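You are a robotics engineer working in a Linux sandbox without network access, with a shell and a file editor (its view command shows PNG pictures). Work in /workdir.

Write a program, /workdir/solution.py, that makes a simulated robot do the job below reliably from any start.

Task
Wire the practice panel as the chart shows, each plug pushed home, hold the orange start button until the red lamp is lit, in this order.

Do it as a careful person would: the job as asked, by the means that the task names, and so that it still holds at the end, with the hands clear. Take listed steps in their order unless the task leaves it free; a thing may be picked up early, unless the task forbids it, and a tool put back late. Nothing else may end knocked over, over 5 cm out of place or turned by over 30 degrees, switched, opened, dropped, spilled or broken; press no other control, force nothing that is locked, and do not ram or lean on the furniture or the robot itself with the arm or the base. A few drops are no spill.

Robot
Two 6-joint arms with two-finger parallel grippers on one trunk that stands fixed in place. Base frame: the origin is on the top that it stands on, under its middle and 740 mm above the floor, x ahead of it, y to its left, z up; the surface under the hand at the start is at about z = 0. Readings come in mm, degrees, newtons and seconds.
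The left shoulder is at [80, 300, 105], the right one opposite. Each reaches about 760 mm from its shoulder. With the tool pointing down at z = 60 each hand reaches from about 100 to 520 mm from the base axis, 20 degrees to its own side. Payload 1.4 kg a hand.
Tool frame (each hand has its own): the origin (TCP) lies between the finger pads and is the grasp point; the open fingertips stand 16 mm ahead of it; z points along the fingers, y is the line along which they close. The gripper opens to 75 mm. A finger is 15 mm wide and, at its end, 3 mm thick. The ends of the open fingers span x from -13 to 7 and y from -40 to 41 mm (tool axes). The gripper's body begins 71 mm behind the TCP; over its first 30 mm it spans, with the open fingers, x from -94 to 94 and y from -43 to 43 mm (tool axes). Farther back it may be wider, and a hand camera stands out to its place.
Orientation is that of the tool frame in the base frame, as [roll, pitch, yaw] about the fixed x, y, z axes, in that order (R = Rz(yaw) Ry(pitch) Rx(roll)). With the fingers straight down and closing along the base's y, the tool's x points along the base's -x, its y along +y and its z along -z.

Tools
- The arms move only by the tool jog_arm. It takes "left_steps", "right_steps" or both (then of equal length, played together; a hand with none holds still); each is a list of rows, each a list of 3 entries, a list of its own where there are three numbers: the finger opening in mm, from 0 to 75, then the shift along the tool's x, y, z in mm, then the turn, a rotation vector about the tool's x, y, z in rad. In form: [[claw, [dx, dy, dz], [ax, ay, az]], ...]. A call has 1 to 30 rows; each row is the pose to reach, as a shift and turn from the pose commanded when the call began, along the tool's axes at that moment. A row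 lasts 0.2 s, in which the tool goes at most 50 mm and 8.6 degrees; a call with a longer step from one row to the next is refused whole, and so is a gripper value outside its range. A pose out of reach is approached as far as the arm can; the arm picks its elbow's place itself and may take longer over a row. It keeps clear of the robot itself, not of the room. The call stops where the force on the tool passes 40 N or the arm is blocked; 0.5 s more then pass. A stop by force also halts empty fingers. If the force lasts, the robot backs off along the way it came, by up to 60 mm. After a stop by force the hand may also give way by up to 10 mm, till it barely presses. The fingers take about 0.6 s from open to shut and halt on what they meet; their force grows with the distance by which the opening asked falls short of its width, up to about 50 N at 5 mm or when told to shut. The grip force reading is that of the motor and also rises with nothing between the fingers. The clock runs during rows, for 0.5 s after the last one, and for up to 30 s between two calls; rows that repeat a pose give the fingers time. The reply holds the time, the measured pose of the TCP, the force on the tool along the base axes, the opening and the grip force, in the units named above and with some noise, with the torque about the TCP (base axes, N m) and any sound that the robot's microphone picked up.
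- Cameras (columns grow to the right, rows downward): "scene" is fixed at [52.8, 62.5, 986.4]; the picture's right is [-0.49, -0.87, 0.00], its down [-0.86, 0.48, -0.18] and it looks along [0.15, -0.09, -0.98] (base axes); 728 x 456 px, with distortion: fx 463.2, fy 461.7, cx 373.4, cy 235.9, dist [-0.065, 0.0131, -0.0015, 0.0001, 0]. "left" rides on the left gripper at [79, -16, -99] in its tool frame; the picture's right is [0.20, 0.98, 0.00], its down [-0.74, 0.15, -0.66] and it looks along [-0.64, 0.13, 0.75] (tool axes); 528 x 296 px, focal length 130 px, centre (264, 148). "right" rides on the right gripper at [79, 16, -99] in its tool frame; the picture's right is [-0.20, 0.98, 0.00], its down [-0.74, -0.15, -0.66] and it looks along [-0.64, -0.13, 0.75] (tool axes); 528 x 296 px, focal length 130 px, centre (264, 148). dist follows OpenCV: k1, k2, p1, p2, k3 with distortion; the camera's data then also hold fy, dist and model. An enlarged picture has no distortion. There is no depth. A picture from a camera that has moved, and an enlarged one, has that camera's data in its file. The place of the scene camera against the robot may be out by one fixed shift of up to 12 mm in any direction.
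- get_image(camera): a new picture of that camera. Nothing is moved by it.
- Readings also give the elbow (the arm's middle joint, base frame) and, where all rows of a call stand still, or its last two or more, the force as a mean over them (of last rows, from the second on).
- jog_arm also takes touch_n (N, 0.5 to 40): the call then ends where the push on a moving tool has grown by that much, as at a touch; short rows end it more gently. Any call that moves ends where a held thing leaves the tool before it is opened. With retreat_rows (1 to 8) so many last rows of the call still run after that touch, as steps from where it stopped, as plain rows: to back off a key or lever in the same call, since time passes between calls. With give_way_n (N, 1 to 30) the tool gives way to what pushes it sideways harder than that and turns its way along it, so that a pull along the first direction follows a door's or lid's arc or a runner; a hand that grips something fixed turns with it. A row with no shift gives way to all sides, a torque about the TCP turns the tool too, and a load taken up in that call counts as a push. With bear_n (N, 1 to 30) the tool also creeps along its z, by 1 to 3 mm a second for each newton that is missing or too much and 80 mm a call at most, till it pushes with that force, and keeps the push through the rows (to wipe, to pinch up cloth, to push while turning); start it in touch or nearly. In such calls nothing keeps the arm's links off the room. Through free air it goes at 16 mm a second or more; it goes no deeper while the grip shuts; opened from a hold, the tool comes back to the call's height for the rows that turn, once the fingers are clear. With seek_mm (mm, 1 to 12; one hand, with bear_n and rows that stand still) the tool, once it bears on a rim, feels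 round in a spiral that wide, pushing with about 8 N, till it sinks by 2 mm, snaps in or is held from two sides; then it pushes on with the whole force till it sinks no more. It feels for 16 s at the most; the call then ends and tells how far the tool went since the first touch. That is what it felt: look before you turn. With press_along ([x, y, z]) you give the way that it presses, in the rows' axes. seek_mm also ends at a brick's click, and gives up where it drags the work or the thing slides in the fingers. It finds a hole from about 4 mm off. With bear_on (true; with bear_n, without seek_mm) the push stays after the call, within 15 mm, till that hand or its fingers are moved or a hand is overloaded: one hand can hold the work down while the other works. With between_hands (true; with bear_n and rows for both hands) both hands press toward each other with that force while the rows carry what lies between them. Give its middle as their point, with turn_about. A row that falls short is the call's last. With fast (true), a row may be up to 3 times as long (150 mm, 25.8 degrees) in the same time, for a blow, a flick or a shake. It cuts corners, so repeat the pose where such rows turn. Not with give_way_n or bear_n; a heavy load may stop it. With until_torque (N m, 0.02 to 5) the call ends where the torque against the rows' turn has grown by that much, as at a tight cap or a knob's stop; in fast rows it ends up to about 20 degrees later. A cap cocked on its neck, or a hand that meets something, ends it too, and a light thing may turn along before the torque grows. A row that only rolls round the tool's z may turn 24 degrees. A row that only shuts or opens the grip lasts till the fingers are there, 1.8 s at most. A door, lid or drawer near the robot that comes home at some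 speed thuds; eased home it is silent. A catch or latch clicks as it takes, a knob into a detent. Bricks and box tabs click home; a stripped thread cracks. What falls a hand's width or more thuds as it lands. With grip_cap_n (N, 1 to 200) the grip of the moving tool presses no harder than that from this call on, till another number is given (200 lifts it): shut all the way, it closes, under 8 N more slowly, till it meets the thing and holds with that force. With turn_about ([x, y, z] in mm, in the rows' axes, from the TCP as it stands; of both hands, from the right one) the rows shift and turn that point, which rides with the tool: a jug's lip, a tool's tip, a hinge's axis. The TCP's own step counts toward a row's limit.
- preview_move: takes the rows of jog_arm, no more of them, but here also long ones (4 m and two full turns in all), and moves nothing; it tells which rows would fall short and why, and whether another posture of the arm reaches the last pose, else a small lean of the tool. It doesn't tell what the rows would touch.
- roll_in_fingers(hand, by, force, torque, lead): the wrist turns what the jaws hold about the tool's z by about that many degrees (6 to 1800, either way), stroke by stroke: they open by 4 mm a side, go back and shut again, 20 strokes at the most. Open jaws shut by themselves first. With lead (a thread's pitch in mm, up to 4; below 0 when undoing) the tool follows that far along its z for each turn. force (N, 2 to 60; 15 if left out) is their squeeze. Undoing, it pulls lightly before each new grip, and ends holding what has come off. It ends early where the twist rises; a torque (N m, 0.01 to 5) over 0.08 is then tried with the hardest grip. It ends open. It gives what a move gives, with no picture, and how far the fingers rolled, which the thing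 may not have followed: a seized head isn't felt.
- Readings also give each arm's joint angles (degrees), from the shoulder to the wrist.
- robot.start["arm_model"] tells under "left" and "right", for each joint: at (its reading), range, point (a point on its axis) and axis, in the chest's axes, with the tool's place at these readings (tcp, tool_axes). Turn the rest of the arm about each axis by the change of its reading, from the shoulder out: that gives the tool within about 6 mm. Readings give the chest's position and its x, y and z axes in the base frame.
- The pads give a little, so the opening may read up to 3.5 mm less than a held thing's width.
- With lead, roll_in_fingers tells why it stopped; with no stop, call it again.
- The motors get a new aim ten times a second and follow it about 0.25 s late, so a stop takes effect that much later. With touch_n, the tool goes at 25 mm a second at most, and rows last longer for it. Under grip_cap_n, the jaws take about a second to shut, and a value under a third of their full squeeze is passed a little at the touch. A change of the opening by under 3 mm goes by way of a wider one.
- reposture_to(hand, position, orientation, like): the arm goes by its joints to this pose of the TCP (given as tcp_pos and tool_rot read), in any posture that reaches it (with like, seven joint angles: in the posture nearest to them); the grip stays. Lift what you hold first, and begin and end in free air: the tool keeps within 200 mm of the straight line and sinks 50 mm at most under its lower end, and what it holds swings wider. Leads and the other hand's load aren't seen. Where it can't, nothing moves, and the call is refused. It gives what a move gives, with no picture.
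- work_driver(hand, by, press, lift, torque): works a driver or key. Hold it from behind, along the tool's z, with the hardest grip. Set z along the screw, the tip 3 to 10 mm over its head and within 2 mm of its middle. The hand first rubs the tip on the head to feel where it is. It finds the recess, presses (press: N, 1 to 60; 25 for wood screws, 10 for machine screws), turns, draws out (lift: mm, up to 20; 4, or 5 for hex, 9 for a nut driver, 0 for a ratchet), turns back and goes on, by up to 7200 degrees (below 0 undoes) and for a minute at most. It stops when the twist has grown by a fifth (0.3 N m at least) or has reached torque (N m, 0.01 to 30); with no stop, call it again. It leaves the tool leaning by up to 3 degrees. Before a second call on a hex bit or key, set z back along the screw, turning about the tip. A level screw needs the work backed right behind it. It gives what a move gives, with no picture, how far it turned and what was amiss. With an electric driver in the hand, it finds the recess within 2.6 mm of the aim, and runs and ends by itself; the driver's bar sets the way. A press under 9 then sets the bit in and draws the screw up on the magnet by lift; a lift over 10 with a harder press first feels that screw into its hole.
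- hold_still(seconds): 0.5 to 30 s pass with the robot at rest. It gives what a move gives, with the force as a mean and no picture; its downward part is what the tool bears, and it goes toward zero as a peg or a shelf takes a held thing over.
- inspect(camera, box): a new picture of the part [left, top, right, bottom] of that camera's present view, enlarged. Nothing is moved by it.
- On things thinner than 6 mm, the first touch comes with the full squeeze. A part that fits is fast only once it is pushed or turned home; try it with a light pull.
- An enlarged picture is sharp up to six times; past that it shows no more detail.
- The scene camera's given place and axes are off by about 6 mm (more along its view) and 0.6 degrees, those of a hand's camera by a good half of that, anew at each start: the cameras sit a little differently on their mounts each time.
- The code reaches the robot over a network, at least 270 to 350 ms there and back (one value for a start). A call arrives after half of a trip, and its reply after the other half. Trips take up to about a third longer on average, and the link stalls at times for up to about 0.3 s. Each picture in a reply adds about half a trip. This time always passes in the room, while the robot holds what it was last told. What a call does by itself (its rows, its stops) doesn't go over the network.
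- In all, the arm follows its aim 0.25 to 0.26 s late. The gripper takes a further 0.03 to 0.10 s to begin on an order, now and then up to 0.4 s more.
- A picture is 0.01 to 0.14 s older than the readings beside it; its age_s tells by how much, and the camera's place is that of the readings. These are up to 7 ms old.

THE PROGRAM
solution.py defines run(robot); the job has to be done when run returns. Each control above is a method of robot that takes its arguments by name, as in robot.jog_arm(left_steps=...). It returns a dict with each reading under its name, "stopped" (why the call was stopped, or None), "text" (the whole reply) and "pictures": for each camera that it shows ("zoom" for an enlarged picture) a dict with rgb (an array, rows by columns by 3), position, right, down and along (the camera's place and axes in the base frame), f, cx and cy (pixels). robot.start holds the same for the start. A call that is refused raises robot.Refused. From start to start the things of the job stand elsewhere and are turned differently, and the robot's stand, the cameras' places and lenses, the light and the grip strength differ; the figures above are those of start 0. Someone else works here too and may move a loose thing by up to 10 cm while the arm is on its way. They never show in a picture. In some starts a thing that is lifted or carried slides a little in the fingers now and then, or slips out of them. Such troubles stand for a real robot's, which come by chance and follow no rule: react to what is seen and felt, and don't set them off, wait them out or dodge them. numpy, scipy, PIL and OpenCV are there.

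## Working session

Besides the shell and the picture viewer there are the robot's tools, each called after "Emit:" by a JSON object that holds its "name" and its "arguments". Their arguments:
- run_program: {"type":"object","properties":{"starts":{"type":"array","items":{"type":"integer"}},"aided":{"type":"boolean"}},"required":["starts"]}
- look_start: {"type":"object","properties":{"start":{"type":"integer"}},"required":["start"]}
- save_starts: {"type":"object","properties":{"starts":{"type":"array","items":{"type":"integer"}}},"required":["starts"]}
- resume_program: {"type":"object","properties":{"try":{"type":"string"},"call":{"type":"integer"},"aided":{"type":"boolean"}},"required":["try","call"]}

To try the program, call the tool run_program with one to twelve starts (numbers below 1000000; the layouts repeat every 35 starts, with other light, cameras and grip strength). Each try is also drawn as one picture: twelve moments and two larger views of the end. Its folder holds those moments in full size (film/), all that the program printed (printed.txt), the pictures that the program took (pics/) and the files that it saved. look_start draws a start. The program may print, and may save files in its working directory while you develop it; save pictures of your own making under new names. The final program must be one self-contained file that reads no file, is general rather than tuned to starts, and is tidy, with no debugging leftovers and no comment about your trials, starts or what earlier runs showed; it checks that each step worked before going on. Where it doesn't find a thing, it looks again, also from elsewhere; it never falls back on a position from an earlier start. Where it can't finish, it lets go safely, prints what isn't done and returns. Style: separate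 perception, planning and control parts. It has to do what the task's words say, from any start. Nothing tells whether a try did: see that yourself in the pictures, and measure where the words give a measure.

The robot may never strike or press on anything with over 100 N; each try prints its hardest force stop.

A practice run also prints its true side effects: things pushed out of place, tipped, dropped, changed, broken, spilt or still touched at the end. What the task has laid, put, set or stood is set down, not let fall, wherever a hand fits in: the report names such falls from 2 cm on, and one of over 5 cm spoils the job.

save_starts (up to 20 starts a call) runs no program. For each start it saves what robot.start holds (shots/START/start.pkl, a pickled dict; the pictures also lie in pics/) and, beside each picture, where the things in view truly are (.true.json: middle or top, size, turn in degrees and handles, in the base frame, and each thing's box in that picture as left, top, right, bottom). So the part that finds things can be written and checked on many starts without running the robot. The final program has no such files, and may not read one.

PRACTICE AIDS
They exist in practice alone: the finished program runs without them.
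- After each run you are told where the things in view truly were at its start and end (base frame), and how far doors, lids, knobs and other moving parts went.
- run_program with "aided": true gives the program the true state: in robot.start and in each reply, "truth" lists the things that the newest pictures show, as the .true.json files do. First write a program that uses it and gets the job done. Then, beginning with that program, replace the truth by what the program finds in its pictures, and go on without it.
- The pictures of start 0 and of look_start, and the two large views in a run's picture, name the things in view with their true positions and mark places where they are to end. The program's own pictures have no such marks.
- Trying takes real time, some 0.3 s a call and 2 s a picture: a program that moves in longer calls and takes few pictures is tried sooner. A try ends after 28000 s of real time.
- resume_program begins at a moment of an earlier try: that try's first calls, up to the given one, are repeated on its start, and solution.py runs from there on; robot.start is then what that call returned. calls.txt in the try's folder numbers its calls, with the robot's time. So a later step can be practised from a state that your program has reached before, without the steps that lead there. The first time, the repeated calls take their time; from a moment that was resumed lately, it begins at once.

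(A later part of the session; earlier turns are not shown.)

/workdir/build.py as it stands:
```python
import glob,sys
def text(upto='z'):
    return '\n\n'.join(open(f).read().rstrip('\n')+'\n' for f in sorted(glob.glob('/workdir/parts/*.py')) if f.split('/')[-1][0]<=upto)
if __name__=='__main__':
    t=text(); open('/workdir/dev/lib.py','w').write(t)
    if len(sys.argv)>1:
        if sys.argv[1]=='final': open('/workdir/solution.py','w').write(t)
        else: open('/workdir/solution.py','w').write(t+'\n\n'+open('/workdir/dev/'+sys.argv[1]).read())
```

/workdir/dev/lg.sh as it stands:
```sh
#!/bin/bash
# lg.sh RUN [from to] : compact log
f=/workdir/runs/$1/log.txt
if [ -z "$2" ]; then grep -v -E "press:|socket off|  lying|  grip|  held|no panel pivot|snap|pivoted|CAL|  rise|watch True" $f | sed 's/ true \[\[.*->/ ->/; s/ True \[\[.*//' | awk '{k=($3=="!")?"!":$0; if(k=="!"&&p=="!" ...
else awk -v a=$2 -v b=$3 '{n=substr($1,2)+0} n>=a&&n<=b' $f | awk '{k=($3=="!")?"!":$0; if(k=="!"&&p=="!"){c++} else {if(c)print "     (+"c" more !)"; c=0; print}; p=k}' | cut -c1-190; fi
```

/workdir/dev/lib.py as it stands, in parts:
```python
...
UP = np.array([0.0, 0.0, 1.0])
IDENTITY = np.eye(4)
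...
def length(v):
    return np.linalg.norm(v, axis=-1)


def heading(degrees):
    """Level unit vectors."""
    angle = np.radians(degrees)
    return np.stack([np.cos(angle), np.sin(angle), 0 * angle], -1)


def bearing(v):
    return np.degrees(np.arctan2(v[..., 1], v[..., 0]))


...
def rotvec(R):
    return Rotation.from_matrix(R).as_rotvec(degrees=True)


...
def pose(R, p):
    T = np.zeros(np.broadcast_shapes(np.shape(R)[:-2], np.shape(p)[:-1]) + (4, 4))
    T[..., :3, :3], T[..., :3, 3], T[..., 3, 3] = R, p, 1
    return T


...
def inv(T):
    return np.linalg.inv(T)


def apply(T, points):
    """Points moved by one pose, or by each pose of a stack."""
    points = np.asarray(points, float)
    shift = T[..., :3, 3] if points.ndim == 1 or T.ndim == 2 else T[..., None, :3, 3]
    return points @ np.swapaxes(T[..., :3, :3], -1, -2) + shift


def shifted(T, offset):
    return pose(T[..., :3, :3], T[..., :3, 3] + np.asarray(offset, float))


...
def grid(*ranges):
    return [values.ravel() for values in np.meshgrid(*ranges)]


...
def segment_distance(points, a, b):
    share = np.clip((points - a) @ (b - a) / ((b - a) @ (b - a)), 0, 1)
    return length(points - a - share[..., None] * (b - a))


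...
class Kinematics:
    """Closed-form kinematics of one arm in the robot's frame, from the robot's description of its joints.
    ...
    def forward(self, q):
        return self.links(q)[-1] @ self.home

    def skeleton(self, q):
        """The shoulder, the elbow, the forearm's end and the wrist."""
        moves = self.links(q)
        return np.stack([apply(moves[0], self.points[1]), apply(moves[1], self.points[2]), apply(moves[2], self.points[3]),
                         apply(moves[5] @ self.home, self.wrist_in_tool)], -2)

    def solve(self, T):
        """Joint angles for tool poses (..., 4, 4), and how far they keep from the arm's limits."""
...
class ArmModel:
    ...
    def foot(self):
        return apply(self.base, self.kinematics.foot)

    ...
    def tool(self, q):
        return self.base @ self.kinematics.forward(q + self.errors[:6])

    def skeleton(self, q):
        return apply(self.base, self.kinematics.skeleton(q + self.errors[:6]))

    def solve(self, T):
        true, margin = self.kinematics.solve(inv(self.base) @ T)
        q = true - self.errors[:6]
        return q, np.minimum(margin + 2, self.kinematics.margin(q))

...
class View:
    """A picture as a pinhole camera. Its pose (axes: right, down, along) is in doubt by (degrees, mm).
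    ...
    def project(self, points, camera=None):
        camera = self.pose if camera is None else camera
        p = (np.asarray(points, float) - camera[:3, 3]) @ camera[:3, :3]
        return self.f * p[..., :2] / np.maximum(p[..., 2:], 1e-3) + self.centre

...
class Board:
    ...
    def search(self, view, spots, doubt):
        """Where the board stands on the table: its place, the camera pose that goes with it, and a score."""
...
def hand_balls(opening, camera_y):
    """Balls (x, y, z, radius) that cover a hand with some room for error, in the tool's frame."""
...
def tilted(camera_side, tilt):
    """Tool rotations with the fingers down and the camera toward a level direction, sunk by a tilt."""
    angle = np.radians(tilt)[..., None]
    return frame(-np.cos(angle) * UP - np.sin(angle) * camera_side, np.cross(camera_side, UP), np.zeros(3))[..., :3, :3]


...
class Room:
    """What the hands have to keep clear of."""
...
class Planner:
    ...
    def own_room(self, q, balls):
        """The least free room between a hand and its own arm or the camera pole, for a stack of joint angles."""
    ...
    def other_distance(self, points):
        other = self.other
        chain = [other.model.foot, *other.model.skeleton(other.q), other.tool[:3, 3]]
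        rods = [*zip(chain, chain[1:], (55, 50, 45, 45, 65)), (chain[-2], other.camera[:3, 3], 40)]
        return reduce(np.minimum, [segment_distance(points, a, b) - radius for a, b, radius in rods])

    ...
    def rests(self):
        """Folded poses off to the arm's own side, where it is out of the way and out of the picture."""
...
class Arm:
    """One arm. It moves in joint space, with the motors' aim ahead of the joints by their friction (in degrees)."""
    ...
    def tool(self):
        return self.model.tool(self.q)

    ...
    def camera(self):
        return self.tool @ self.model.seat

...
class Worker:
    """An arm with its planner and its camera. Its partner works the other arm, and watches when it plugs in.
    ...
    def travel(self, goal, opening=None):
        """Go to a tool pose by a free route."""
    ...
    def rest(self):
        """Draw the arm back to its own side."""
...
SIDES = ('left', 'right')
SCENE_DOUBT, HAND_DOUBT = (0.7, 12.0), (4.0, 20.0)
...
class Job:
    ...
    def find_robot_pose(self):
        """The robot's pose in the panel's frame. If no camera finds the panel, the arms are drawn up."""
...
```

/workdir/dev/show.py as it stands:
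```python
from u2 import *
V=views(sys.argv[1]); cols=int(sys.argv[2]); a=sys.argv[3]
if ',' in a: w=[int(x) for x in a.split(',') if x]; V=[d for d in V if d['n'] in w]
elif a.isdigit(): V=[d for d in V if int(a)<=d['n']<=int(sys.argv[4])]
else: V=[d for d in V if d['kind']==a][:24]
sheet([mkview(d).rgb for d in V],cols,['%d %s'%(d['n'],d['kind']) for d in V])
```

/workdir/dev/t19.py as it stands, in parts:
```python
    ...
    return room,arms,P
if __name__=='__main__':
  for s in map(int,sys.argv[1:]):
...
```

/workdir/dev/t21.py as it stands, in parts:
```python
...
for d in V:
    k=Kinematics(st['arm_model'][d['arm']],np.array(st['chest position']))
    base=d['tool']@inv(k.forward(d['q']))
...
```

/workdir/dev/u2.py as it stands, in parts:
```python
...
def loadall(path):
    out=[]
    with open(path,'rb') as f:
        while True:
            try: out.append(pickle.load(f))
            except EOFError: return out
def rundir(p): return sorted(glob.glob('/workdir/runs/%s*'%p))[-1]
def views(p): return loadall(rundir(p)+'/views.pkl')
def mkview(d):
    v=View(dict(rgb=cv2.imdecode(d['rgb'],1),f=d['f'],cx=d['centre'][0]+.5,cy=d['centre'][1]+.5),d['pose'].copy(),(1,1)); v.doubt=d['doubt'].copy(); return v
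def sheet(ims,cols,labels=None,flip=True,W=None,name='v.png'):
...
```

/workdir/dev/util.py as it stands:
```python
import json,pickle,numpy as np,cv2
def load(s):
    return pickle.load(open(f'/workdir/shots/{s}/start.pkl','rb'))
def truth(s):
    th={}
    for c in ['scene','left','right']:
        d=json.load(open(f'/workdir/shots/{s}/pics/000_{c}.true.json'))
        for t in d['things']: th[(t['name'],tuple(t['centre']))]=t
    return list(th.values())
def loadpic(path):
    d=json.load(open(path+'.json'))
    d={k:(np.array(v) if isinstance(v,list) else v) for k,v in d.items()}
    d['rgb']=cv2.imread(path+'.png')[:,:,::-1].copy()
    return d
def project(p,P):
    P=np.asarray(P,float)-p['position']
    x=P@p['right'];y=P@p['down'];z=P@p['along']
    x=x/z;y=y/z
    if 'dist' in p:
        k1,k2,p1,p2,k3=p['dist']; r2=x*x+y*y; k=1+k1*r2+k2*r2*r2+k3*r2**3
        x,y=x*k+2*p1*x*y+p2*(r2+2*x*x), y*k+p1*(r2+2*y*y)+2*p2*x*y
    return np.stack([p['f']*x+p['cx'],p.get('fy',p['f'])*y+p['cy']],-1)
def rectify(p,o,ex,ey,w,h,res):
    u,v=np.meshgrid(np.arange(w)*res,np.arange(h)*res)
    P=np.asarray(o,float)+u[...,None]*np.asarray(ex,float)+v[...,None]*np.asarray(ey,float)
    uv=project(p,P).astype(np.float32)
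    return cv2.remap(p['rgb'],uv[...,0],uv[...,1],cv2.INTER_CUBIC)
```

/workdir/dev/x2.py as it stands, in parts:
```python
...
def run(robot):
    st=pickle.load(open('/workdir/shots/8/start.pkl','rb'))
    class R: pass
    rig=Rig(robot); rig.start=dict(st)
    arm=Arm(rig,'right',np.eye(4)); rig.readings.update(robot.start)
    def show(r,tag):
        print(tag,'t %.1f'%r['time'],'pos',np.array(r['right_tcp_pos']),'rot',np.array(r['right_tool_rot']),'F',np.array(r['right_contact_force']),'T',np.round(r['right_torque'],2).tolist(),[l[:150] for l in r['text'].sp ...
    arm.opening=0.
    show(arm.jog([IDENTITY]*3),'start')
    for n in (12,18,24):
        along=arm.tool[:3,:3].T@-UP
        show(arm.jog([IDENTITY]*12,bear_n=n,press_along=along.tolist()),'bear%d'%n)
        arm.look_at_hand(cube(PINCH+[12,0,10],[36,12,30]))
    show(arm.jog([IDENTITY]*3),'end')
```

```bash
cd /workdir && dev/lg.sh 024_start2 212 262 | cut -c1-175; echo; dev/lg.sh 024_start30 300 335| grep -v press: | cut -c1-175
```

```text
[212 463s] STEP yellow [[-149, 134, 6, 147, 0], [-159, 90, 6, 169, -1]] true [[-149, 133, 6, 147, 0], [-160, 90, 6, 168, 0]] -> ('left', 'left', 'FUSE 2', [-149, 134], 'cost 2
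[214 473s]   lying [-151, 137, 7, 147, 0] others 3 true [[-149, 133, 6, 147, 0], [-160, 90, 6, 168, 0]]
[216 477s]   lying [-151, 135, 8, 147, -1] others 1 true [[-149, 133, 6, 147, 0], [-160, 90, 6, 168, 0]]
[219 485s]   press: lead [-0.2 -1.6  9.6] at [-140.1  124.1   25.9] F [-0.6 -5.1  8.1] T [0.12, -0.53, -0.16]
[220 487s]   press: lead [-2.7  0.6 13.3] at [-140.   123.8   24.8] F [-1.8 -3.5 10.6] T [0.06, -0.64, -0.12]
[221 488s]   (raise) the yellow plug is not in the fingers
[226 498s] STEP yellow [[-149, 133, 6, 145, -1], [-159, 90, 6, 169, -1]] true [[-149, 132, 6, 144, 0], [-160, 90, 6, 168, 0]] -> ('right', 'right', 'FUSE 2', [-149, 133], 'cos
[228 509s]   lying [-150, 133, 7, 144, -1] others 2 true [[-149, 132, 6, 144, 0], [-160, 90, 6, 168, 0]]
[230 513s]   lying [-150, 133, 9, 144, -1] others 1 true [[-149, 132, 6, 144, 0], [-160, 90, 6, 168, 0]]
[234 522s]   press: lead [0.9 3.9 9.1] at [-138.3  127.3   26.1] F [-0.9 -1.1  7.7] T [-0.09, -0.43, -0.15]
[235 525s]   press: lead [ 1.4 10.4 15. ] at [-137.5  126.5   25.1] F [-0.7 -1.6  7.2] T [-0.07, -0.49, -0.1]
[236 526s]   grip ang 82.7 back 23.0 sunk -0.0 at [-137.8  126.7   23.1]
[238 529s]   held ang 82.6 back 19.4 sunk 4.5 y0.0 b0.90 p0.82 v1 gap 10.1
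[245 549s]   press: lead [2.  4.8 1.7] at [-71.4 145.4  75.5] F [-0.4  2.7 -0.1] T [0.01, -0.01, -0.04]
[246 550s]   press: lead [ 0.5  0.9 -0.9] at [-71.  145.2  75.7] F [0.4 3.4 0.4] T [-0.05, 0.0, 0.0]
[250 556s]   held ang 30.0 back 24.0 sunk 3.4 y0.0 b0.71 p0.58 v1 gap 10.7
[250 556s] pivoted [-70.  155.1 122.1] [[-71, 165, 94, -48, 73], [-160, 97, 6, 168, 0]]
[253 566s]   watch True eye [-127.   193.5  139.5] side 0.83 holder az -138
[255 566s]   socket off [-7.5 -4.1 33.1] lean 17.7 ang 48.0 back 22.3 sunk 8.7 y0.2 b0.69 p0.71 v2 | err [-0.2 -0.3  0.4] truelean 19
[255 566s]   (raise) the yellow plug lies askew in the fingers

[300 639s]   held ang 66.9 back 22.4 sunk -1.6 y0.0 b0.93 p0.92 v1 gap 11.0
[313 667s]   held ang 27.2 back 21.4 sunk -0.4 y0.1 b0.87 p0.74 v1 gap 11.0
[313 667s] pivoted [-15.7 158.8 126.7] [[-17, 169, 101, -134, 82], [-48, 76, 63, -150, 90]]
[317 686s]   watch True eye [-216.3 -107.6  150.8] side 0.76 holder az 96
[319 686s]   socket off [-0.4  1.6 28.8] lean 8.9 ang 36.2 back 23.1 sunk 5.9 y0.1 b0.71 p0.81 v2 | err [-0.4 -0.4 -0. ] truelean 8
[324 693s]   socket off [-1.8 -0.2  5.2] lean 0.9 ang 35.3 back 22.3 sunk 5.7 y0.1 b0.33 p0.76 v1 | err [-0.5  0.1  1.7] truelean 1
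[329 698s]   socket off [-0.7 21.6 11.5] lean 42.5 ang 78.6 back 16.8 sunk 9.7 y-0.4 b0.63 p0.17 v2 | err [-0.6  5.   2.2] truelean 1
[329 698s]   (raise) the yellow plug lies askew in the fingers
```

```bash
cd /workdir/dev && python - <<'E'
from u2 import *
ims=[];lab=[]
for run,ns in (('024_start30',[318,319,323,324,328,329]),('024_start15',range(431,438)),('024_start0',range(441,448)),('024_start2',range(490,497))):
    for d in views(run):
        if d['n'] in ns and (run=='024_start30' or d['kind']!='sight_socket'): ims.append(mkview(d).rgb); lab.append('%s %d %s'%(run[4:],d['n'],d['kind']))
sheet(ims,3,lab)
E
```

```text
(no output)
```

View /workdir/dev/v.png

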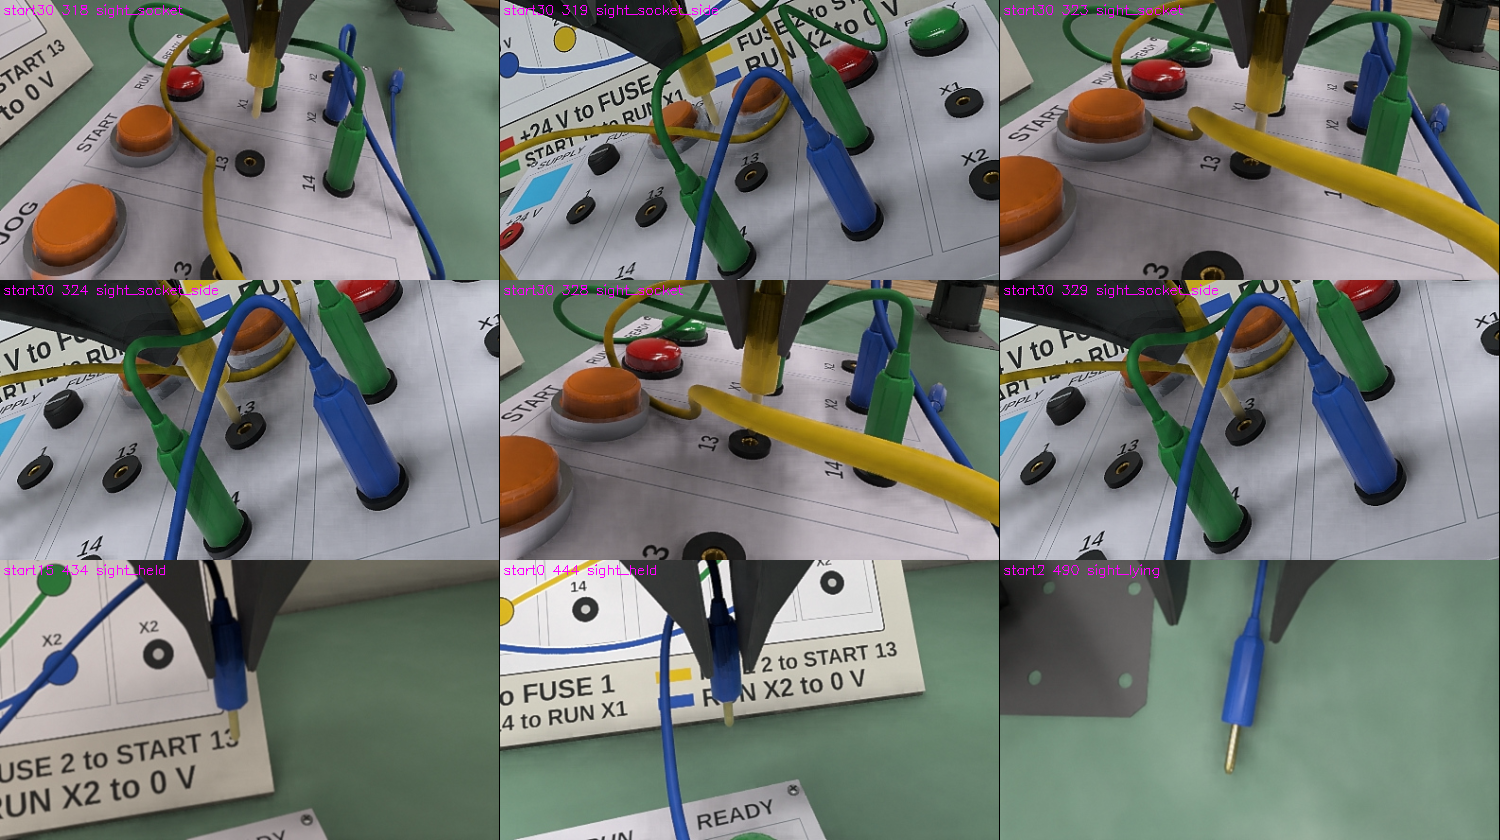

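```bash
cd /workdir && cat > dev/x3.py <<'E'
import pickle,time
np.set_printoptions(precision=1,suppress=True,linewidth=200)
def run(robot):
    job=Job(robot)
    rp=job.find_robot_pose(); job.room=Room(rp[:3,3]); job.room.chart=shifted(IDENTITY,[900,0,0])
    left,right=(Arm(job.rig,n,rp) for n in SIDES)
    ws=[Worker(job.room,left,right),Worker(job.room,right,left)]
    for w in ws: w.rest()
    w=ws[0]; arm=left
    rng=np.random.default_rng(1); out=[]
    home=pose(tilted(heading(np.float64(-150.)),np.float64(10.)),[160,160,120])
    w.travel(rp@home,27)
    n=0
    while n<500:
        p=np.r_[rng.uniform(-30,200),rng.uniform(-60,260),rng.uniform(17,150)]
        T=pose(tilted(heading(np.float64(rng.uniform(-180,180))),np.float64(rng.uniform(-24,35))),p)
        q,m=arm.kinematics.solve(T)
        if m<3: continue
        room=w.planner.own_room(q[None],hand_balls(27,arm.model.seat[1,3]))[0]
        if not -15<room<70: continue
        n+=1
        q0=arm.q; qs=np.linspace(q0,q,7)[1:]
        ch=inv(arm.kinematics.forward(q0))@arm.kinematics.forward(qs)
        rows=[[27, c[:3, 3].tolist(), np.radians(rotvec(c[:3, :3])).tolist()] for c in ch]
        try: t=robot.preview_move(left_steps=rows)['text']
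        except robot.Refused as e: t='REF '+str(e)
        out.append((qs,T,room,t))
        if n<12: print(p,room,t)
    pickle.dump(out,open('prev.pkl','wb'))
E
python build.py x3.py
```

```text
(no output)
```

Emit:
{"name": "run_program", "arguments": {"starts": [8], "aided": true}}

```text
start 8: the program ran to its end; ended at 171 s after 504 calls; force stops 0; side effects: none; picture: runs/025_start8/film.png
truly, at the start (base frame, mm): red lead middle [393.0, 377.0, 3.0]; red plug middle [272.0, 378.0, 6.0], turned -79.0 degrees; red plug middle [281.0, 331.0, 6.0], turned -79.0 degrees; yellow lead middle [410.0, 294.0, 3.0]; yellow plug middle [292.0, 269.0, 6.0], turned -67.0 degrees; yellow plug middle [310.0, 225.0, 6.0], turned -67.0 degrees; green lead middle [415.0, -205.0, 3.0]; green plug middle [305.0, -186.0, 6.0], turned -90.0 degrees; green plug middle [305.0, -234.0, 6.0], turned -90.0 degrees; blue lead middle [321.0, -269.0, 3.0]; blue plug middle [206.0, -223.0, 6.0], turned -95.0 degrees; blue plug middle [202.0, -271.0, 6.0], turned -95.0 degrees; orange start button middle [333.0, -15.0, 62.0], slid to -0.0 (shut 0.0, open 4.0); red run lamp middle [333.0, -65.0, 58.0], turned -90.0 degrees; red pointer knob middle [400.0, 445.0, 16.0], turned -90.0 degrees; steel thumb nut middle [315.0, 485.0, 7.0], turned -90.0 degrees
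truly, at the end (base frame, mm): red lead middle [393.0, 377.0, 3.0]; red plug middle [272.0, 378.0, 6.0], turned -79.0 degrees; red plug middle [281.0, 331.0, 6.0], turned -79.0 degrees; yellow lead middle [410.0, 294.0, 3.0]; yellow plug middle [292.0, 269.0, 6.0], turned -67.0 degrees; yellow plug middle [310.0, 225.0, 6.0], turned -67.0 degrees; green lead middle [415.0, -205.0, 3.0]; green plug middle [305.0, -186.0, 6.0], turned -90.0 degrees; green plug middle [305.0, -234.0, 6.0], turned -90.0 degrees; blue lead middle [321.0, -269.0, 3.0]; blue plug middle [206.0, -223.0, 6.0], turned -95.0 degrees; blue plug middle [202.0, -271.0, 6.0], turned -95.0 degrees; orange start button middle [333.0, -15.0, 62.0], slid to -0.0 (shut 0.0, open 4.0); red run lamp middle [333.0, -65.0, 58.0], turned -90.0 degrees; orange jog button middle [333.0, 37.0, 62.0], slid to -0.0 (shut 0.0, open 4.0); white cam middle [245.0, 485.0, 7.0], turned -87.0 degrees
truly, parts that move: orange start button slides from 0 (shut) to 4 (open) mm: -0 at the start, -0 to -0 on the way, -0 at the end; orange jog button slides from 0 (shut) to 4 (open) mm: -0 at the start, -0 to -0 on the way, -0 at the end
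[ 67.4 204.9  71.4] 10.92136084923095 left hand would fall short: row 4, 5, 6 (row 4: the arm would meet the robot's body; short by 4.0 mm and 9.0 degrees; no clear posture reaches the last pose from here)
[143.3 112.2  60.9] 36.3945606418293 every row is in reach
[ 88.7 -22.9  99.9] 16.05374998299608 every row is in reach
[181.  -47.3  87.3] 22.759386347106528 left hand would fall short: row 5, 6 (row 5: joint 6 at its end (1 is at the shoulder); short by 27.0 mm and 142.0 degrees; another posture of the arm reaches the last pose)
[  4.6  94.3 136. ] 19.83825163452571 left hand would fall short: row 5, 6 (row 5: joint 4 at its end (1 is at the shoulder); short by 19.0 mm and 160.0 degrees; another posture of the arm reaches the last pose)
[-24.4 155.5 139.2] 69.28496470186231 every row is in reach
[-15.6 204.2  38.9] 13.590491705379122 left hand would fall short: row 3, 4, 5, 6 (row 3: the arm would meet the robot's body; short by 5.0 mm and 7.0 degrees; another posture of the arm reaches the last pose)
[129.   -2.9  69.7] 10.674245538966595 every row is in reach
[120.4  78.  132.4] 49.53115665138006 every row is in reach
[ 48.6 114.   43.1] 49.30648064521151 every row is in reach
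[ 42.  124.5 146.2] 32.984368755669536 every row is in reach
```

```bash
cd /workdir/dev && cat > t22.py <<'E'
from u2 import *
import re,collections
D=pickle.load(open('/workdir/runs/025_start8/prev.pkl','rb'))
st=pickle.load(open('/workdir/shots/8/start.pkl','rb'))
k=Kinematics(st['arm_model']['left'],np.array(st['chest position']))
print(collections.Counter(re.sub(r'[\d\.]+','',t.split(':')[2].split(';')[0]) if 'short' in t else t[:30] for *_,t in D))
good=[];bad=[]
for qs,T,room,t in D:
    if 'every' in t: good+=list(qs[2:])
    elif 'would meet' in t:
        r=int(re.search(r'\(row (\d)',t).group(1)); sh=re.search(r'short by ([\d\.]+) mm and ([\d\.]+)',t); bad.append((qs[r-1],float(sh.group(1)),float(sh.group(2)),t.split('would meet')[1].split(';')[0])); good+=list(qs[2:r-1])
good=np.array(good); B=np.array([b[0] for b in bad])
balls=hand_balls(27,-16)
def feats(q):
    hand=apply(k.forward(q),balls[:,:3]); j=k.skeleton(q)
    ua=j[:, :1] + np.linspace(0, 0.8, 6)[:, None] * (j[:, 1:2] - j[:, :1])
    a=(length(hand[:, :, None] - ua[:, None]).min(2) - 42-balls[:,3]); b=length(hand[...,:2])-26-balls[:,3]; c=segment_distance(hand,k.foot,k.foot+90*UP)-50-balls[:,3]
    return hand,a,b,c
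if __name__=='__main__':
    print(k.foot,len(good),len(B))
    hand,a,b,c=feats(B)
    for i in np.argsort(-np.minimum(np.minimum(a,b),c).min(1))[:45]:
        print('ua %4.0f pole %4.0f foot %4.0f'%(a[i].min(),b[i].min(),c[i].min()),'tcp',k.forward(B[i])[:3,3].round(),'cam',hand[i,-1].round(),'heel',hand[i,24].round(),bad[i][1:],B[i].round())
    hand,a,b,c=feats(good)
    print([np.percentile(x.min(1),[0,1,5]) for x in (a,b,c)])
E
python t22.py
```

```text
Counter({'every row is in reach': 304, " the arm would meet the robot's body": 117, ' joint  at its end ( is at the shoulder)': 70, ' joint ,  at its end ( is at the shoulder)': 7, ' the arm would meet the other arm': 2})
[ 60. 300.   0.] 1427 119
ua   55 pole   47 foot   69 tcp [ 90. 144.  45.] cam [176. 192. 146.] heel [ 12. 134. 115.] (28.0, 304.0, " the robot's body") [ 88. -19. 138.  62.  84. -69.]
ua   43 pole  104 foot   55 tcp [ 70. 173.  71.] cam [-15. 175. 184.] heel [139. 113. 123.] (7.0, 3.0, " the robot's body") [ 72. -18. 133.  73.  91.  50.]
ua   42 pole   95 foot   55 tcp [ 55. 174.  66.] cam [-29. 188. 178.] heel [114. 103. 119.] (19.0, 10.0, " the robot's body") [ 79. -18. 134.  71.  92.  49.]
ua   59 pole   42 foot   73 tcp [ 48. 141.  43.] cam [156. 170. 130.] heel [-18. 139. 126.] (33.0, 302.0, " the robot's body") [ 93. -16. 136.  64.  75. -73.]
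ua   41 pole   42 foot   48 tcp [ 39. 133.  19.] cam [-13.  93. 144.] heel [134. 146.  62.] (3.0, 0.0, " the robot's body") [ 70. -24. 151.  52.  78.  93.]
ua   35 pole   46 foot   49 tcp [ 17. 191.  67.] cam [-26. 242. 191.] heel [ 22.  93. 108.] (21.0, 15.0, " the robot's body") [ 98. -13. 133.  73.  88.  27.]
ua  100 pole   33 foot  236 tcp [ 93. -49.  64.] cam [110.   9. 191.] heel [  22. -117.  103.] (18.0, 8.0, ' the other arm') [ 92.  39.  71.  83.  97. -29.]
ua   28 pole   78 foot   41 tcp [ 35. 188.  64.] cam [-39. 238. 173.] heel [ 69. 108. 123.] (27.0, 16.0, " the robot's body") [ 90. -25. 138.  70.  92.  42.]
ua   25 pole  100 foot   39 tcp [ 71. 159.  40.] cam [-52. 185. 104.] heel [110. 119. 130.] (8.0, 3.0, " the robot's body") [ 96. -33. 147.  60. 113.  76.]
ua   25 pole  104 foot   39 tcp [ 37. 193.  92.] cam [ 86. 222. 220.] heel [-62. 193. 129.] (14.0, 313.0, " the robot's body") [130. -19. 132.  79.  99. -35.]
ua   25 pole   78 foot   39 tcp [ 34. 165.  36.] cam [-64. 222. 119.] heel [ 70. 106. 117.] (13.0, 6.0, " the robot's body") [100. -32. 147.  58. 103.  62.]
ua   20 pole   51 foot   31 tcp [ 12. 133.  37.] cam [-35.  97. 165.] heel [108. 153.  77.] (7.0, 1.0, " the robot's body") [ 79. -33. 152.  55.  77. 105.]
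ua   20 pole  118 foot   35 tcp [ 45. 187.  67.] cam [-33. 179. 184.] heel [128. 147. 118.] (26.0, 8.0, " the robot's body") [ 71. -29. 141.  73.  85.  61.]
ua   17 pole   87 foot   32 tcp [ 95. 179.  54.] cam [ 50. 130. 179.] heel [187. 207.  98.] (11.0, 2.0, " the robot's body") [ 39. -30. 146.  69.  79.  71.]
ua   15 pole   85 foot   32 tcp [ 24. 191.  70.] cam [-54. 270. 157.] heel [ 45. 124. 149.] (17.0, 10.0, " the robot's body") [105. -39. 142.  69.  99.  51.]
ua  172 pole   15 foot  203 tcp [89.  1. 27.] cam [222.   9.  74.] heel [ 53.  28. 123.] (33.0, 183.0, " the robot's body") [  75.   16.  110.   65.   60. -111.]
ua   91 pole   13 foot  189 tcp [70. -3. 22.] cam [ 49.  43. 154.] heel [  57. -103.   54.] (19.0, 8.0, " the robot's body") [87. 38. 84. 77. 89.  3.]
ua   50 pole   10 foot  100 tcp [ 39. 119.  96.] cam [ 81. 180. 217.] heel [-53.  93. 141.] (28.0, 31.0, " the robot's body") [113.  -8. 121.  72. 100. -33.]
ua   10 pole  134 foot   21 tcp [ 44. 203.  77.] cam [-13. 185. 205.] heel [138. 173. 115.] (3.0, 1.0, " the robot's body") [ 57. -29. 141.  79.  79.  53.]
ua    9 pole   13 foot   44 tcp [ 40. 140.  61.] cam [ 23. 223. 174.] heel [ -6.  60. 112.] (9.0, 9.0, " the robot's body") [103.  -8. 128.  65.  97.   4.]
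ua  116 pole    7 foot  124 tcp [ 89. -20.  18.] cam [ 37. 101.  69.] heel [ 77. -65. 112.] (8.0, 3.0, " the robot's body") [ 87.   0. 132.  19.  96.  11.]
ua    7 pole  136 foot   22 tcp [114. 218.  49.] cam [ 54. 180. 171.] heel [209. 216.  95.] (13.0, 3.0, " the robot's body") [ 29. -24. 143.  70.  85.  44.]
ua    6 pole  122 foot   22 tcp [146. 242.  70.] cam [ 72. 158. 156.] heel [211. 266. 149.] (7.0, 1.0, " the robot's body") [ 32. -41. 142.  75. 103.  72.]
ua  105 pole    5 foot  145 tcp [67. 36. 29.] cam [ 20.  91. 149.] heel [ 88. -55.  78.] (4.0, 2.0, " the robot's body") [ 83.  18. 108.  62.  87.  21.]
ua    5 pole   62 foot   20 tcp [ 77. 172.  57.] cam [ 27. 111. 174.] heel [159. 210. 112.] (16.0, 3.0, " the robot's body") [ 56. -39. 147.  71.  85.  96.]
ua    5 pole    7 foot   10 tcp [21. 90. 17.] cam [ 57. 214.  74.] heel [-19.  58. 110.] (29.0, 22.0, " the robot's body") [ 98. -24. 150.  28.  83. -14.]
ua   86 pole    5 foot   97 tcp [-16. 129.  20.] cam [-82. 179. 134.] heel [23. 49. 77.] (15.0, 5.0, " the robot's body") [101.  -6. 136.  53.  87.  53.]
ua  140 pole    4 foot  222 tcp [102. -22.  20.] cam [127.  16. 154.] heel [  8. -60.  48.] (31.0, 16.0, " the robot's body") [ 96.  34.  91.  69. 106. -46.]
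ua    4 pole   69 foot   19 tcp [ 61. 181.  77.] cam [  5. 121. 192.] heel [145. 212. 133.] (8.0, 1.0, " the robot's body") [ 62. -42. 143.  78.  86.  98.]
ua   39 pole    4 foot   67 tcp [ 96. 105.  54.] cam [ 99. 187. 168.] heel [14. 52. 93.] (2.0, 3.0, " the robot's body") [ 99.  -4. 129.  58. 107. -25.]
ua  123 pole    3 foot  137 tcp [27. 72. 62.] cam [-96.  83. 131.] heel [ 73.  35. 150.] (11.0, 3.0, " the robot's body") [103.  -7. 125.  63. 112.  90.]
ua    2 pole  154 foot   16 tcp [122. 241.  97.] cam [ 42. 201. 206.] heel [208. 240. 159.] (8.0, 2.0, " the robot's body") [ 24. -37. 136.  81.  90.  40.]
ua   77 pole    1 foot  131 tcp [ -0.  86. 148.] cam [ 78. 159. 240.] heel [-72.  67. 224.] (17.0, 13.0, " the robot's body") [108. -10. 108.  75.  84. -37.]
ua    1 pole  132 foot   16 tcp [-13. 248.  89.] cam [-44. 346. 186.] heel [-26. 172. 161.] (13.0, 8.0, " the robot's body") [133. -41. 138.  79.  96.  51.]
ua   67 pole    1 foot  121 tcp [ 43. 113. 122.] cam [ 89. 159. 248.] heel [-50.  86. 166.] (22.0, 23.0, " the robot's body") [110.  -4. 112.  81.  98. -38.]
ua    1 pole  101 foot   16 tcp [111. 212.  57.] cam [ 48. 146. 165.] heel [191. 240. 121.] (18.0, 2.0, " the robot's body") [ 37. -39. 145.  73.  91.  74.]
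ua  138 pole    1 foot  150 tcp [65. 47. 28.] cam [-49.  81. 103.] heel [107.   1. 112.] (4.0, 1.0, " the robot's body") [ 91.  -3. 129.  46. 107.  66.]
ua  198 pole    1 foot  230 tcp [ 77. -46.  58.] cam [183.  22. 122.] heel [ 21. -45. 148.] (42.0, 232.0, " the robot's body") [ 83.  14. 104.  54.  67. -70.]
ua  127 pole    0 foot  151 tcp [ 37.  77. 112.] cam [124.  99. 221.] heel [-46.  96. 174.] (26.0, 163.0, " the robot's body") [106.  -8. 115.  73.  90. -70.]
ua   17 pole   -0 foot   33 tcp [ -5. 124.  37.] cam [  3. 221. 139.] heel [-48.  56. 104.] (30.0, 21.0, " the robot's body") [109. -10. 133.  52.  90.   5.]
ua  110 pole   -0 foot  119 tcp [ 73. -13.  26.] cam [114. 113.  75.] heel [ 34. -38. 121.] (13.0, 8.0, " the robot's body") [ 83.  -1. 131.  23.  75. -28.]
ua  180 pole   -1 foot  202 tcp [ 68. -16.  54.] cam [ 19. -48. 182.] heel [166.  -7.  93.] (6.0, 1.0, " the robot's body") [ 73.   9. 116.  54.  75.  92.]
ua   -1 pole  112 foot   15 tcp [ 16. 208.  73.] cam [-38. 321. 139.] heel [ 11. 152. 162.] (17.0, 14.0, " the robot's body") [126. -51. 145.  71. 108.  52.]
ua   63 pole   -1 foot   91 tcp [106.  94.  32.] cam [125. 160. 155.] heel [39. 26. 78.] (4.0, 3.0, " the robot's body") [ 88.   7. 122.  60.  95. -31.]
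ua   -1 pole   29 foot   18 tcp [ 73. 139.  32.] cam [ 85. 226. 142.] heel [23. 69. 93.] (20.0, 23.0, " the robot's body") [ 91. -11. 136.  55.  90. -18.]
[array([-21. , -12. ,   4.7]), array([-42.3, -13. ,   4.4]), array([ 0.6, 23.7, 37.4])]
```

```bash
cd /workdir/dev && cat > t23.py <<'E'
from t22 import *
keep=np.array([b[2]<60 and 'body' in b[3] for b in bad]); B=B[keep]
H=np.stack(grid(np.r_[-90:91:22.],np.r_[-40:41:20.],np.r_[-170:20:26.]),1)
def obst(q):
    j=k.skeleton(q); a=heading(bearing(j[:,0]-k.foot)); 
    O={}
    for z in range(0,200,20):
        for r in (-40,-20,0,20,40): O['swing r%d z%d'%(r,z)]=k.foot+r*a+z*UP
    for s in np.r_[0:1:.1]: O['ua %.1f'%s]=j[:,0]+s*(j[:,1]-j[:,0])
    return O
def dists(q):
    h=apply(k.forward(q),H); D={n:length(h-o[:,None]) for n,o in obst(q).items()}
    D['pole']=length(h[...,:2]); D['footaxis']=length(h[...,:2]-k.foot[:2]); 
    for z in (0,50,100,150): D['pole z%d'%z]=length(h-z*UP)
    return D
G_,B_=dists(good),dists(B); left=np.ones(len(B),bool); print(len(B))
for _ in range(8):
    best=max((((B_[n][left]<np.sort(G_[n],0)[1]).sum(0).max(),n) for n in G_)); n=best[1]; th=np.sort(G_[n],0)[1]; i=(B_[n][left]<th).sum(0).argmax()
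    print(best,H[i],th[i].round()); left&=~(B_[n][:,i]<th[i])
print(left.sum())
E
python t23.py
```

```text
Counter({'every row is in reach': 304, " the arm would meet the robot's body": 117, ' joint  at its end ( is at the shoulder)': 70, ' joint ,  at its end ( is at the shoulder)': 7, ' the arm would meet the other arm': 2})
110
(np.int64(41), 'ua 0.4') [  20.  -20. -170.] 132.0
(np.int64(24), 'pole z100') [ -46.   40. -170.] 166.0
(np.int64(12), 'swing r0 z100') [-24.   0. -66.] 118.0
(np.int64(7), 'pole z50') [-24.  40. -40.] 118.0
(np.int64(5), 'swing r40 z80') [ -24.   40. -118.] 97.0
(np.int64(4), 'ua 0.6') [  42.  -20. -170.] 119.0
(np.int64(4), 'swing r20 z80') [ 64. -40. -92.] 95.0
(np.int64(3), 'pole z150') [-24.  20. -40.] 87.0
10
```

```bash
cd /workdir && dev/lg.sh 024_start0 266 290 | cut -c1-150;  dev/lg.sh 024_start0 471 530 | grep -v press: | cut -c1-150; cd dev; python show.py 024_start0 3 269,272,275,276,473,476,483,489,499
```

```text
[266 558s]   rise -0.4
[266 558s]   rise -0.4
[266 558s] INSERTED FUSE 2 True [[-48, 76, 63, -155, 89], [-135, 63, 6, -163, 0]]
[270 571s] STEP yellow [[-134, 63, 6, -162, 0]] true [[-48, 76, 63, -155, 89], [-135, 63, 6, -163, 0]] -> ('left', 'left', 'START 13', [-134, 63], 'co
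[273 584s]   lying [-149, -97, 6, 40, 1] others 0 true [[-48, 76, 63, -155, 89], [-135, 63, 6, -163, 0]]
[276 589s]   (raise) no yellow plug lies under the left hand
[280 601s] STEP yellow [[-134, 63, 6, -162, 0]] true [[-48, 76, 63, -155, 89], [-135, 63, 6, -163, 0]] -> ('right', 'right', 'START 13', [-134, 63], '
[283 616s]   (raise) the right arm fell short
[284 618s]   ! ['right hand out of reach, approached as far as the arm can: row 3 (row 3: the arm would mee']
     (+1 more !)
[286 620s]   (raise) the right arm fell short
[471 992s] STEP yellow [[-134, 63, 6, -162, 0]] true [[-48, 76, 63, -155, 90], [-135, 63, 6, -163, 0]] -> ('right', 'right', 'START 13', [-134, 63], '
[474 1003s]   lying [-143, 62, 10, -163, 3] others 1 true [[-48, 76, 63, -155, 90], [-135, 63, 6, -163, 0]]
[476 1007s]   lying [-138, 63, 11, -164, -3] others 0 true [[-48, 76, 63, -155, 90], [-135, 63, 6, -163, 0]]
[482 1020s]   grip ang 117.0 back 23.0 sunk 0.0 at [-129.9   63.4   17. ]
[484 1022s]   held ang 116.8 back 19.1 sunk 1.2 y0.0 b0.81 p0.50 v1 gap 10.9
[484 1022s]   (raise) there is no place to turn the plug
[484 1022s]   (raise) the right arm has no free route
[490 1037s] STEP yellow [[-130, 69, 7, 165, 0]] true [[-48, 76, 63, -155, 90], [-131, 70, 6, 165, 0]] -> ('left', 'left', 'START 13', [-130, 69], 'cos
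[490 1037s] HANDSEARCH yellow
[497 1066s] STEP yellow [[-130, 70, 7, 164, 0]] true [[-48, 76, 63, -155, 90], [-131, 70, 6, 165, 0]] -> ('left', 'left', 'START 13', [-130, 70], 'cos
[499 1072s]   lying [-133, 69, 10, 165, -1] others 0 true [[-48, 76, 63, -155, 90], [-131, 70, 6, 165, 0]]
[501 1076s]   lying [-145, 70, 13, 163, 4] others 0 true [[-48, 76, 63, -155, 90], [-131, 70, 6, 165, 0]]
[503 1080s]   lying [-131, 71, 9, 165, -1] others 0 true [[-48, 76, 63, -155, 90], [-131, 70, 6, 165, 0]]
[505 1086s]   lying [-137, 69, 12, 166, -2] others 0 true [[-48, 76, 63, -155, 90], [-131, 70, 6, 165, 0]]
[510 1096s]   grip ang 116.1 back 23.0 sunk 0.0 at [-129.1   67.2   17.2]
[512 1099s]   held ang 115.9 back 17.5 sunk 0.8 y-0.0 b0.83 p0.56 v1 gap 11.2
[524 1126s]   held ang 63.5 back 18.6 sunk 1.5 y0.0 b0.50 p0.25 v1 gap 10.7
[524 1126s] pivoted [ -75.6 -154.2  119.7] [[-48, 76, 63, -153, 89], [-70, -165, 105, 163, 80]]
```

View /workdir/dev/v.png

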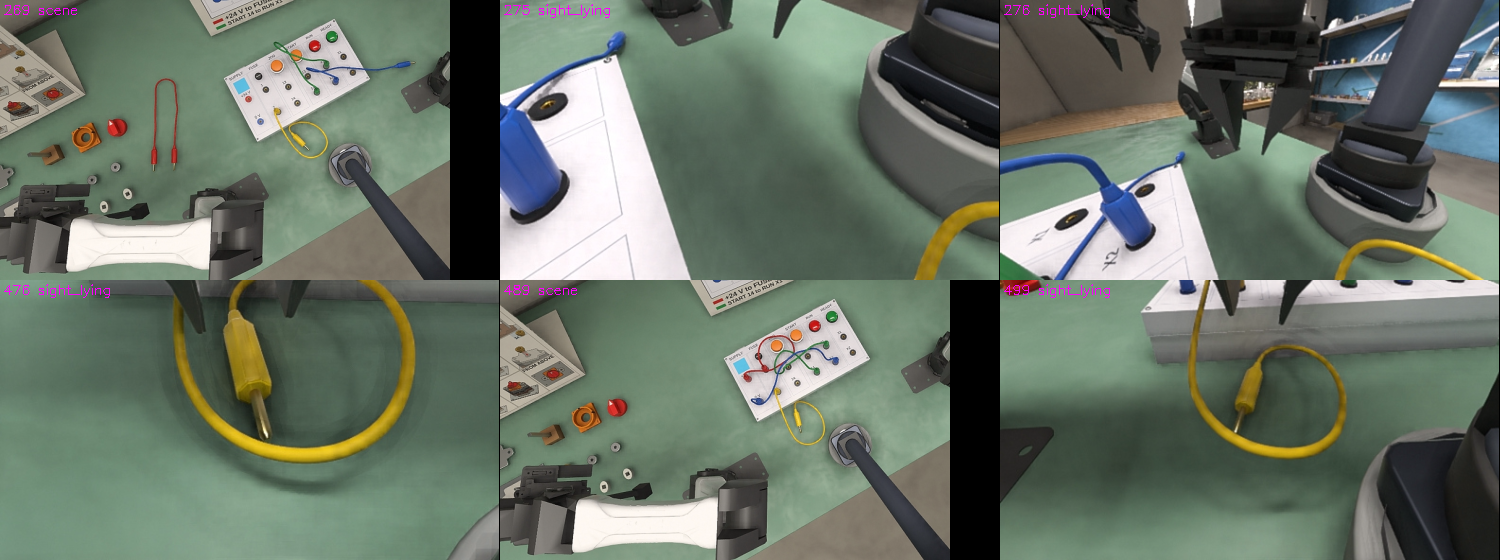

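```bash
cd /workdir/dev && python - <<'E'
from u2 import *
V={d['n']:d for d in views('024_start11')}
v=mkview(V[31]); p=v.project(np.array([10,-220,3.])).astype(int)
a=cv2.resize(v.rgb[max(p[1]-120,0):p[1]+120,p[0]-120:p[0]+120],None,fx=2.5,fy=2.5,interpolation=cv2.INTER_CUBIC)
ims=[mkview(V[n]).rgb for n in (33,43,46,55)]
sheet(ims,2,[33,43,46,55]); b=cv2.imread('v.png'); 
a=cv2.resize(a,(b.shape[0]*a.shape[1]//a.shape[0],b.shape[0]))
cv2.imwrite('v.png',np.hstack([a[:,:,::-1],b]))
E
```

```text
(no output)
```

View /workdir/dev/v.png

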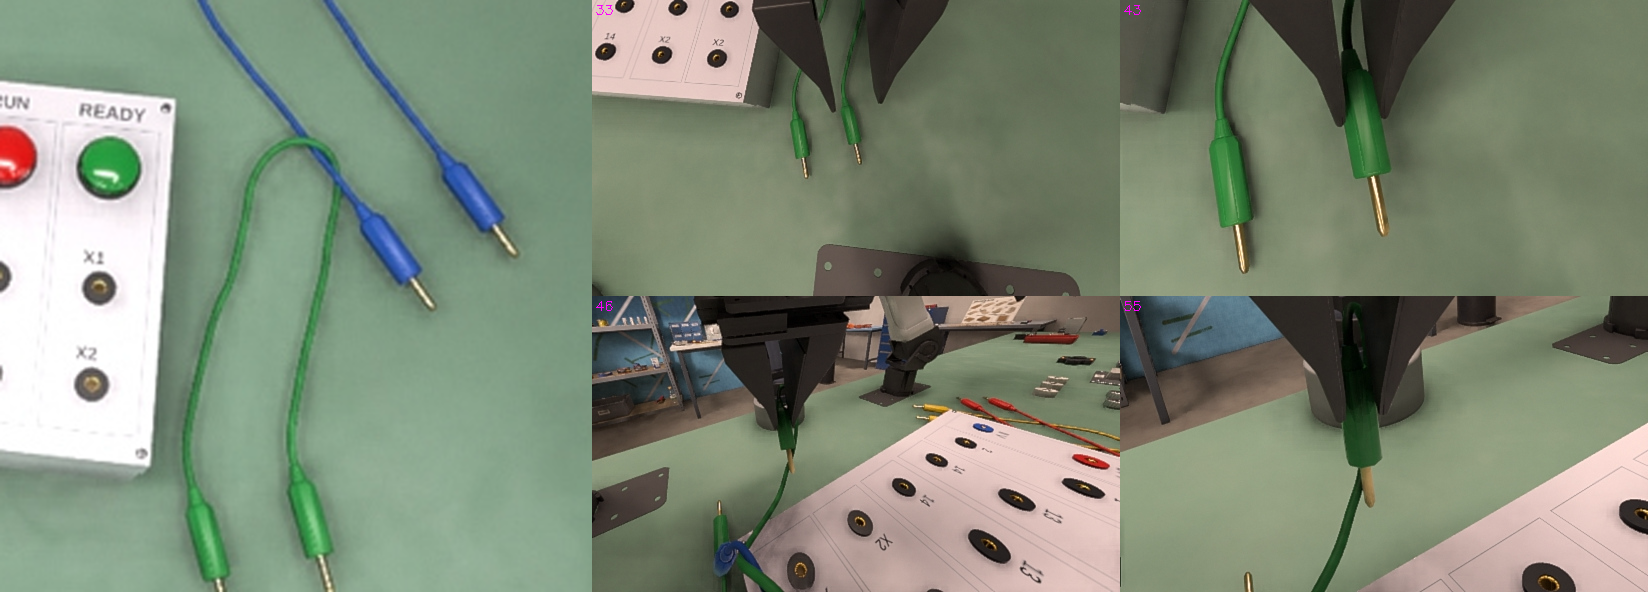

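```bash
cd /workdir/dev && cat >> u2.py <<'E'
class Dummy:
    class Refused(Exception): pass
def set_q(arm,q):
    T=arm.kinematics.forward(np.asarray(q,float)); r=arm.rig.readings
    r[arm.name+'_tcp_pos']=T[:3,3]; r[arm.name+'_tool_rot']=Rotation.from_matrix(T[:3,:3]).as_euler('xyz',degrees=True)
def fill_job(job,d,start):
    job.rig.start=start
    job.__dict__.update({k:v for k,v in d.items() if k not in('workers','room','scene','W')})
    job.room=Room(**{k:v for k,v in d['room'].items()}); job.scene=View(start['pictures']['scene'],d['scene'],SCENE_DOUBT)
    left,right=(Arm(job.rig,n,IDENTITY) for n in SIDES)
    job.workers=[Worker(job.room,left,right),Worker(job.room,right,left)]
    for w,p,(wd,md,lead,op) in zip(job.workers,job.workers[::-1],d['workers']):
        w.partner=p; w.__dict__.update(wd); w.arm.model.__dict__.update({k:v for k,v in md.items() if k!='kinematics'}); w.arm.lead,w.arm.opening=lead,op
def restore(run,n):
    """job as at the last snapshot before call n, arms at their last viewed q"""
    s=int(rundir(run).split('start')[1])%35
    robot=Dummy(); robot.start=pickle.load(open(f'/workdir/shots/{s}/start.pkl','rb'))
    n0,d=[x for x in loadall(rundir(run)+'/states.pkl') if x[0]<=n][-1]
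    job=Job(robot); fill_job(job,d,robot.start)
    for w in job.workers: set_q(w.arm,w.arm.model.solve(w.planner.rests()[0].tool)[0])
    for v in views(run):
        if n0<v['n']<=n and 'arm' in v:
            w=job.workers[v['arm']=='right']; set_q(w.arm,v['q']); w.held=v['held']; w.colour=v['colour']
    return job
E
python - <<'E'
from u2 import *
for run,n in (('024_start34',432),('024_start2',497),('024_start8',59),('024_start8',271),('024_start8',320),('024_start34',829)):
    job=restore(run,n); L,R=job.workers
    out=[]
    for w in (L,R):
        q=w.arm.q[None]; balls=hand_balls(74 if w.held is None else 12,w.arm.model.seat[1,3]); pts=apply(w.arm.model.tool(q),balls[:,:3])[0]
        o=w.planner.other; sk=o.model.skeleton(o.q)
        d=w.planner.other_distance(pts)-balls[:,3]
        out.append((w.arm.name,d.min().round(),balls[d.argmin()],(segment_distance(pts,sk[2],sk[3])-balls[:,3]).min().round()))
    print(run,n,out, length(L.arm.model.skeleton(L.arm.q)[2:,None]-R.arm.model.skeleton(R.arm.q)[2:]).min())
E
```

```text
024_start34 432 [('left', np.float64(28.0), array([-82. ,  48.2, -62. ,  14. ]), np.float64(94.0)), ('right', np.float64(19.0), array([-44.,  30., -77.,  18.]), np.float64(165.0))] 203.2486025537041
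024_start2 497 [('left', np.float64(299.0), array([ -44.,    0., -170.,   38.]), np.float64(394.0)), ('right', np.float64(276.0), array([-82. ,  48.2, -62. ,  14. ]), np.float64(321.0))] 394.0504131918645
024_start8 59 [('left', np.float64(36.0), array([-82. , -48.2, -62. ,  14. ]), np.float64(107.0)), ('right', np.float64(23.0), array([-82.,  30., -77.,  18.]), np.float64(164.0))] 222.06982447927106
024_start8 271 [('left', np.float64(25.0), array([-82., -30., -77.,  18.]), np.float64(173.0)), ('right', np.float64(41.0), array([-2. , 38.6, 14. ,  2. ]), np.float64(129.0))] 258.4830261965499
024_start8 320 [('left', np.float64(19.0), array([-82., -30., -77.,  18.]), np.float64(163.0)), ('right', np.float64(42.0), array([-82. ,  48.2, -62. ,  14. ]), np.float64(113.0))] 228.46347993578485
024_start34 829 [('left', np.float64(36.0), array([ -2. , -38.6,  14. ,   2. ]), np.float64(113.0)), ('right', np.float64(18.0), array([-82.,  30., -77.,  18.]), np.float64(169.0))] 243.08706514789708
```

```bash
cd /workdir/dev && python - <<'E'
from u2 import *
job=restore('024_start34',555); R=job.workers[1]
im=cv2.imread('/workdir/runs/024_start34/film/09_1041s.png'); print(im.shape)
k=im.shape[1]/728
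pic=dict(job.rig.start['pictures']['scene']); pic['rgb']=cv2.resize(im,(728,456))[:,:,::-1]
v=View(pic,job.scene.pose,(1,1)); K=3
o=cv2.resize(v.rgb,None,fx=K,fy=K,interpolation=cv2.INTER_CUBIC)
sk=R.arm.model.skeleton(R.arm.q); a=heading(bearing(sk[3]-R.arm.model.foot))
for p,c in [(p,(255,0,255)) for p in sk]+[(sk[3]+d*a,(255,255,0)) for d in (25,50,75,100)]+[(R.arm.tool[:3,3],(0,255,255)),(R.arm.camera[:3,3],(0,255,255))]:
    cv2.circle(o,tuple((v.project(p)*K+1).astype(int).tolist()),4,c,-1)
cv2.imwrite('v.png',o[350:1250,500:1900,::-1])
E
```

```text
(400, 640, 3)
```

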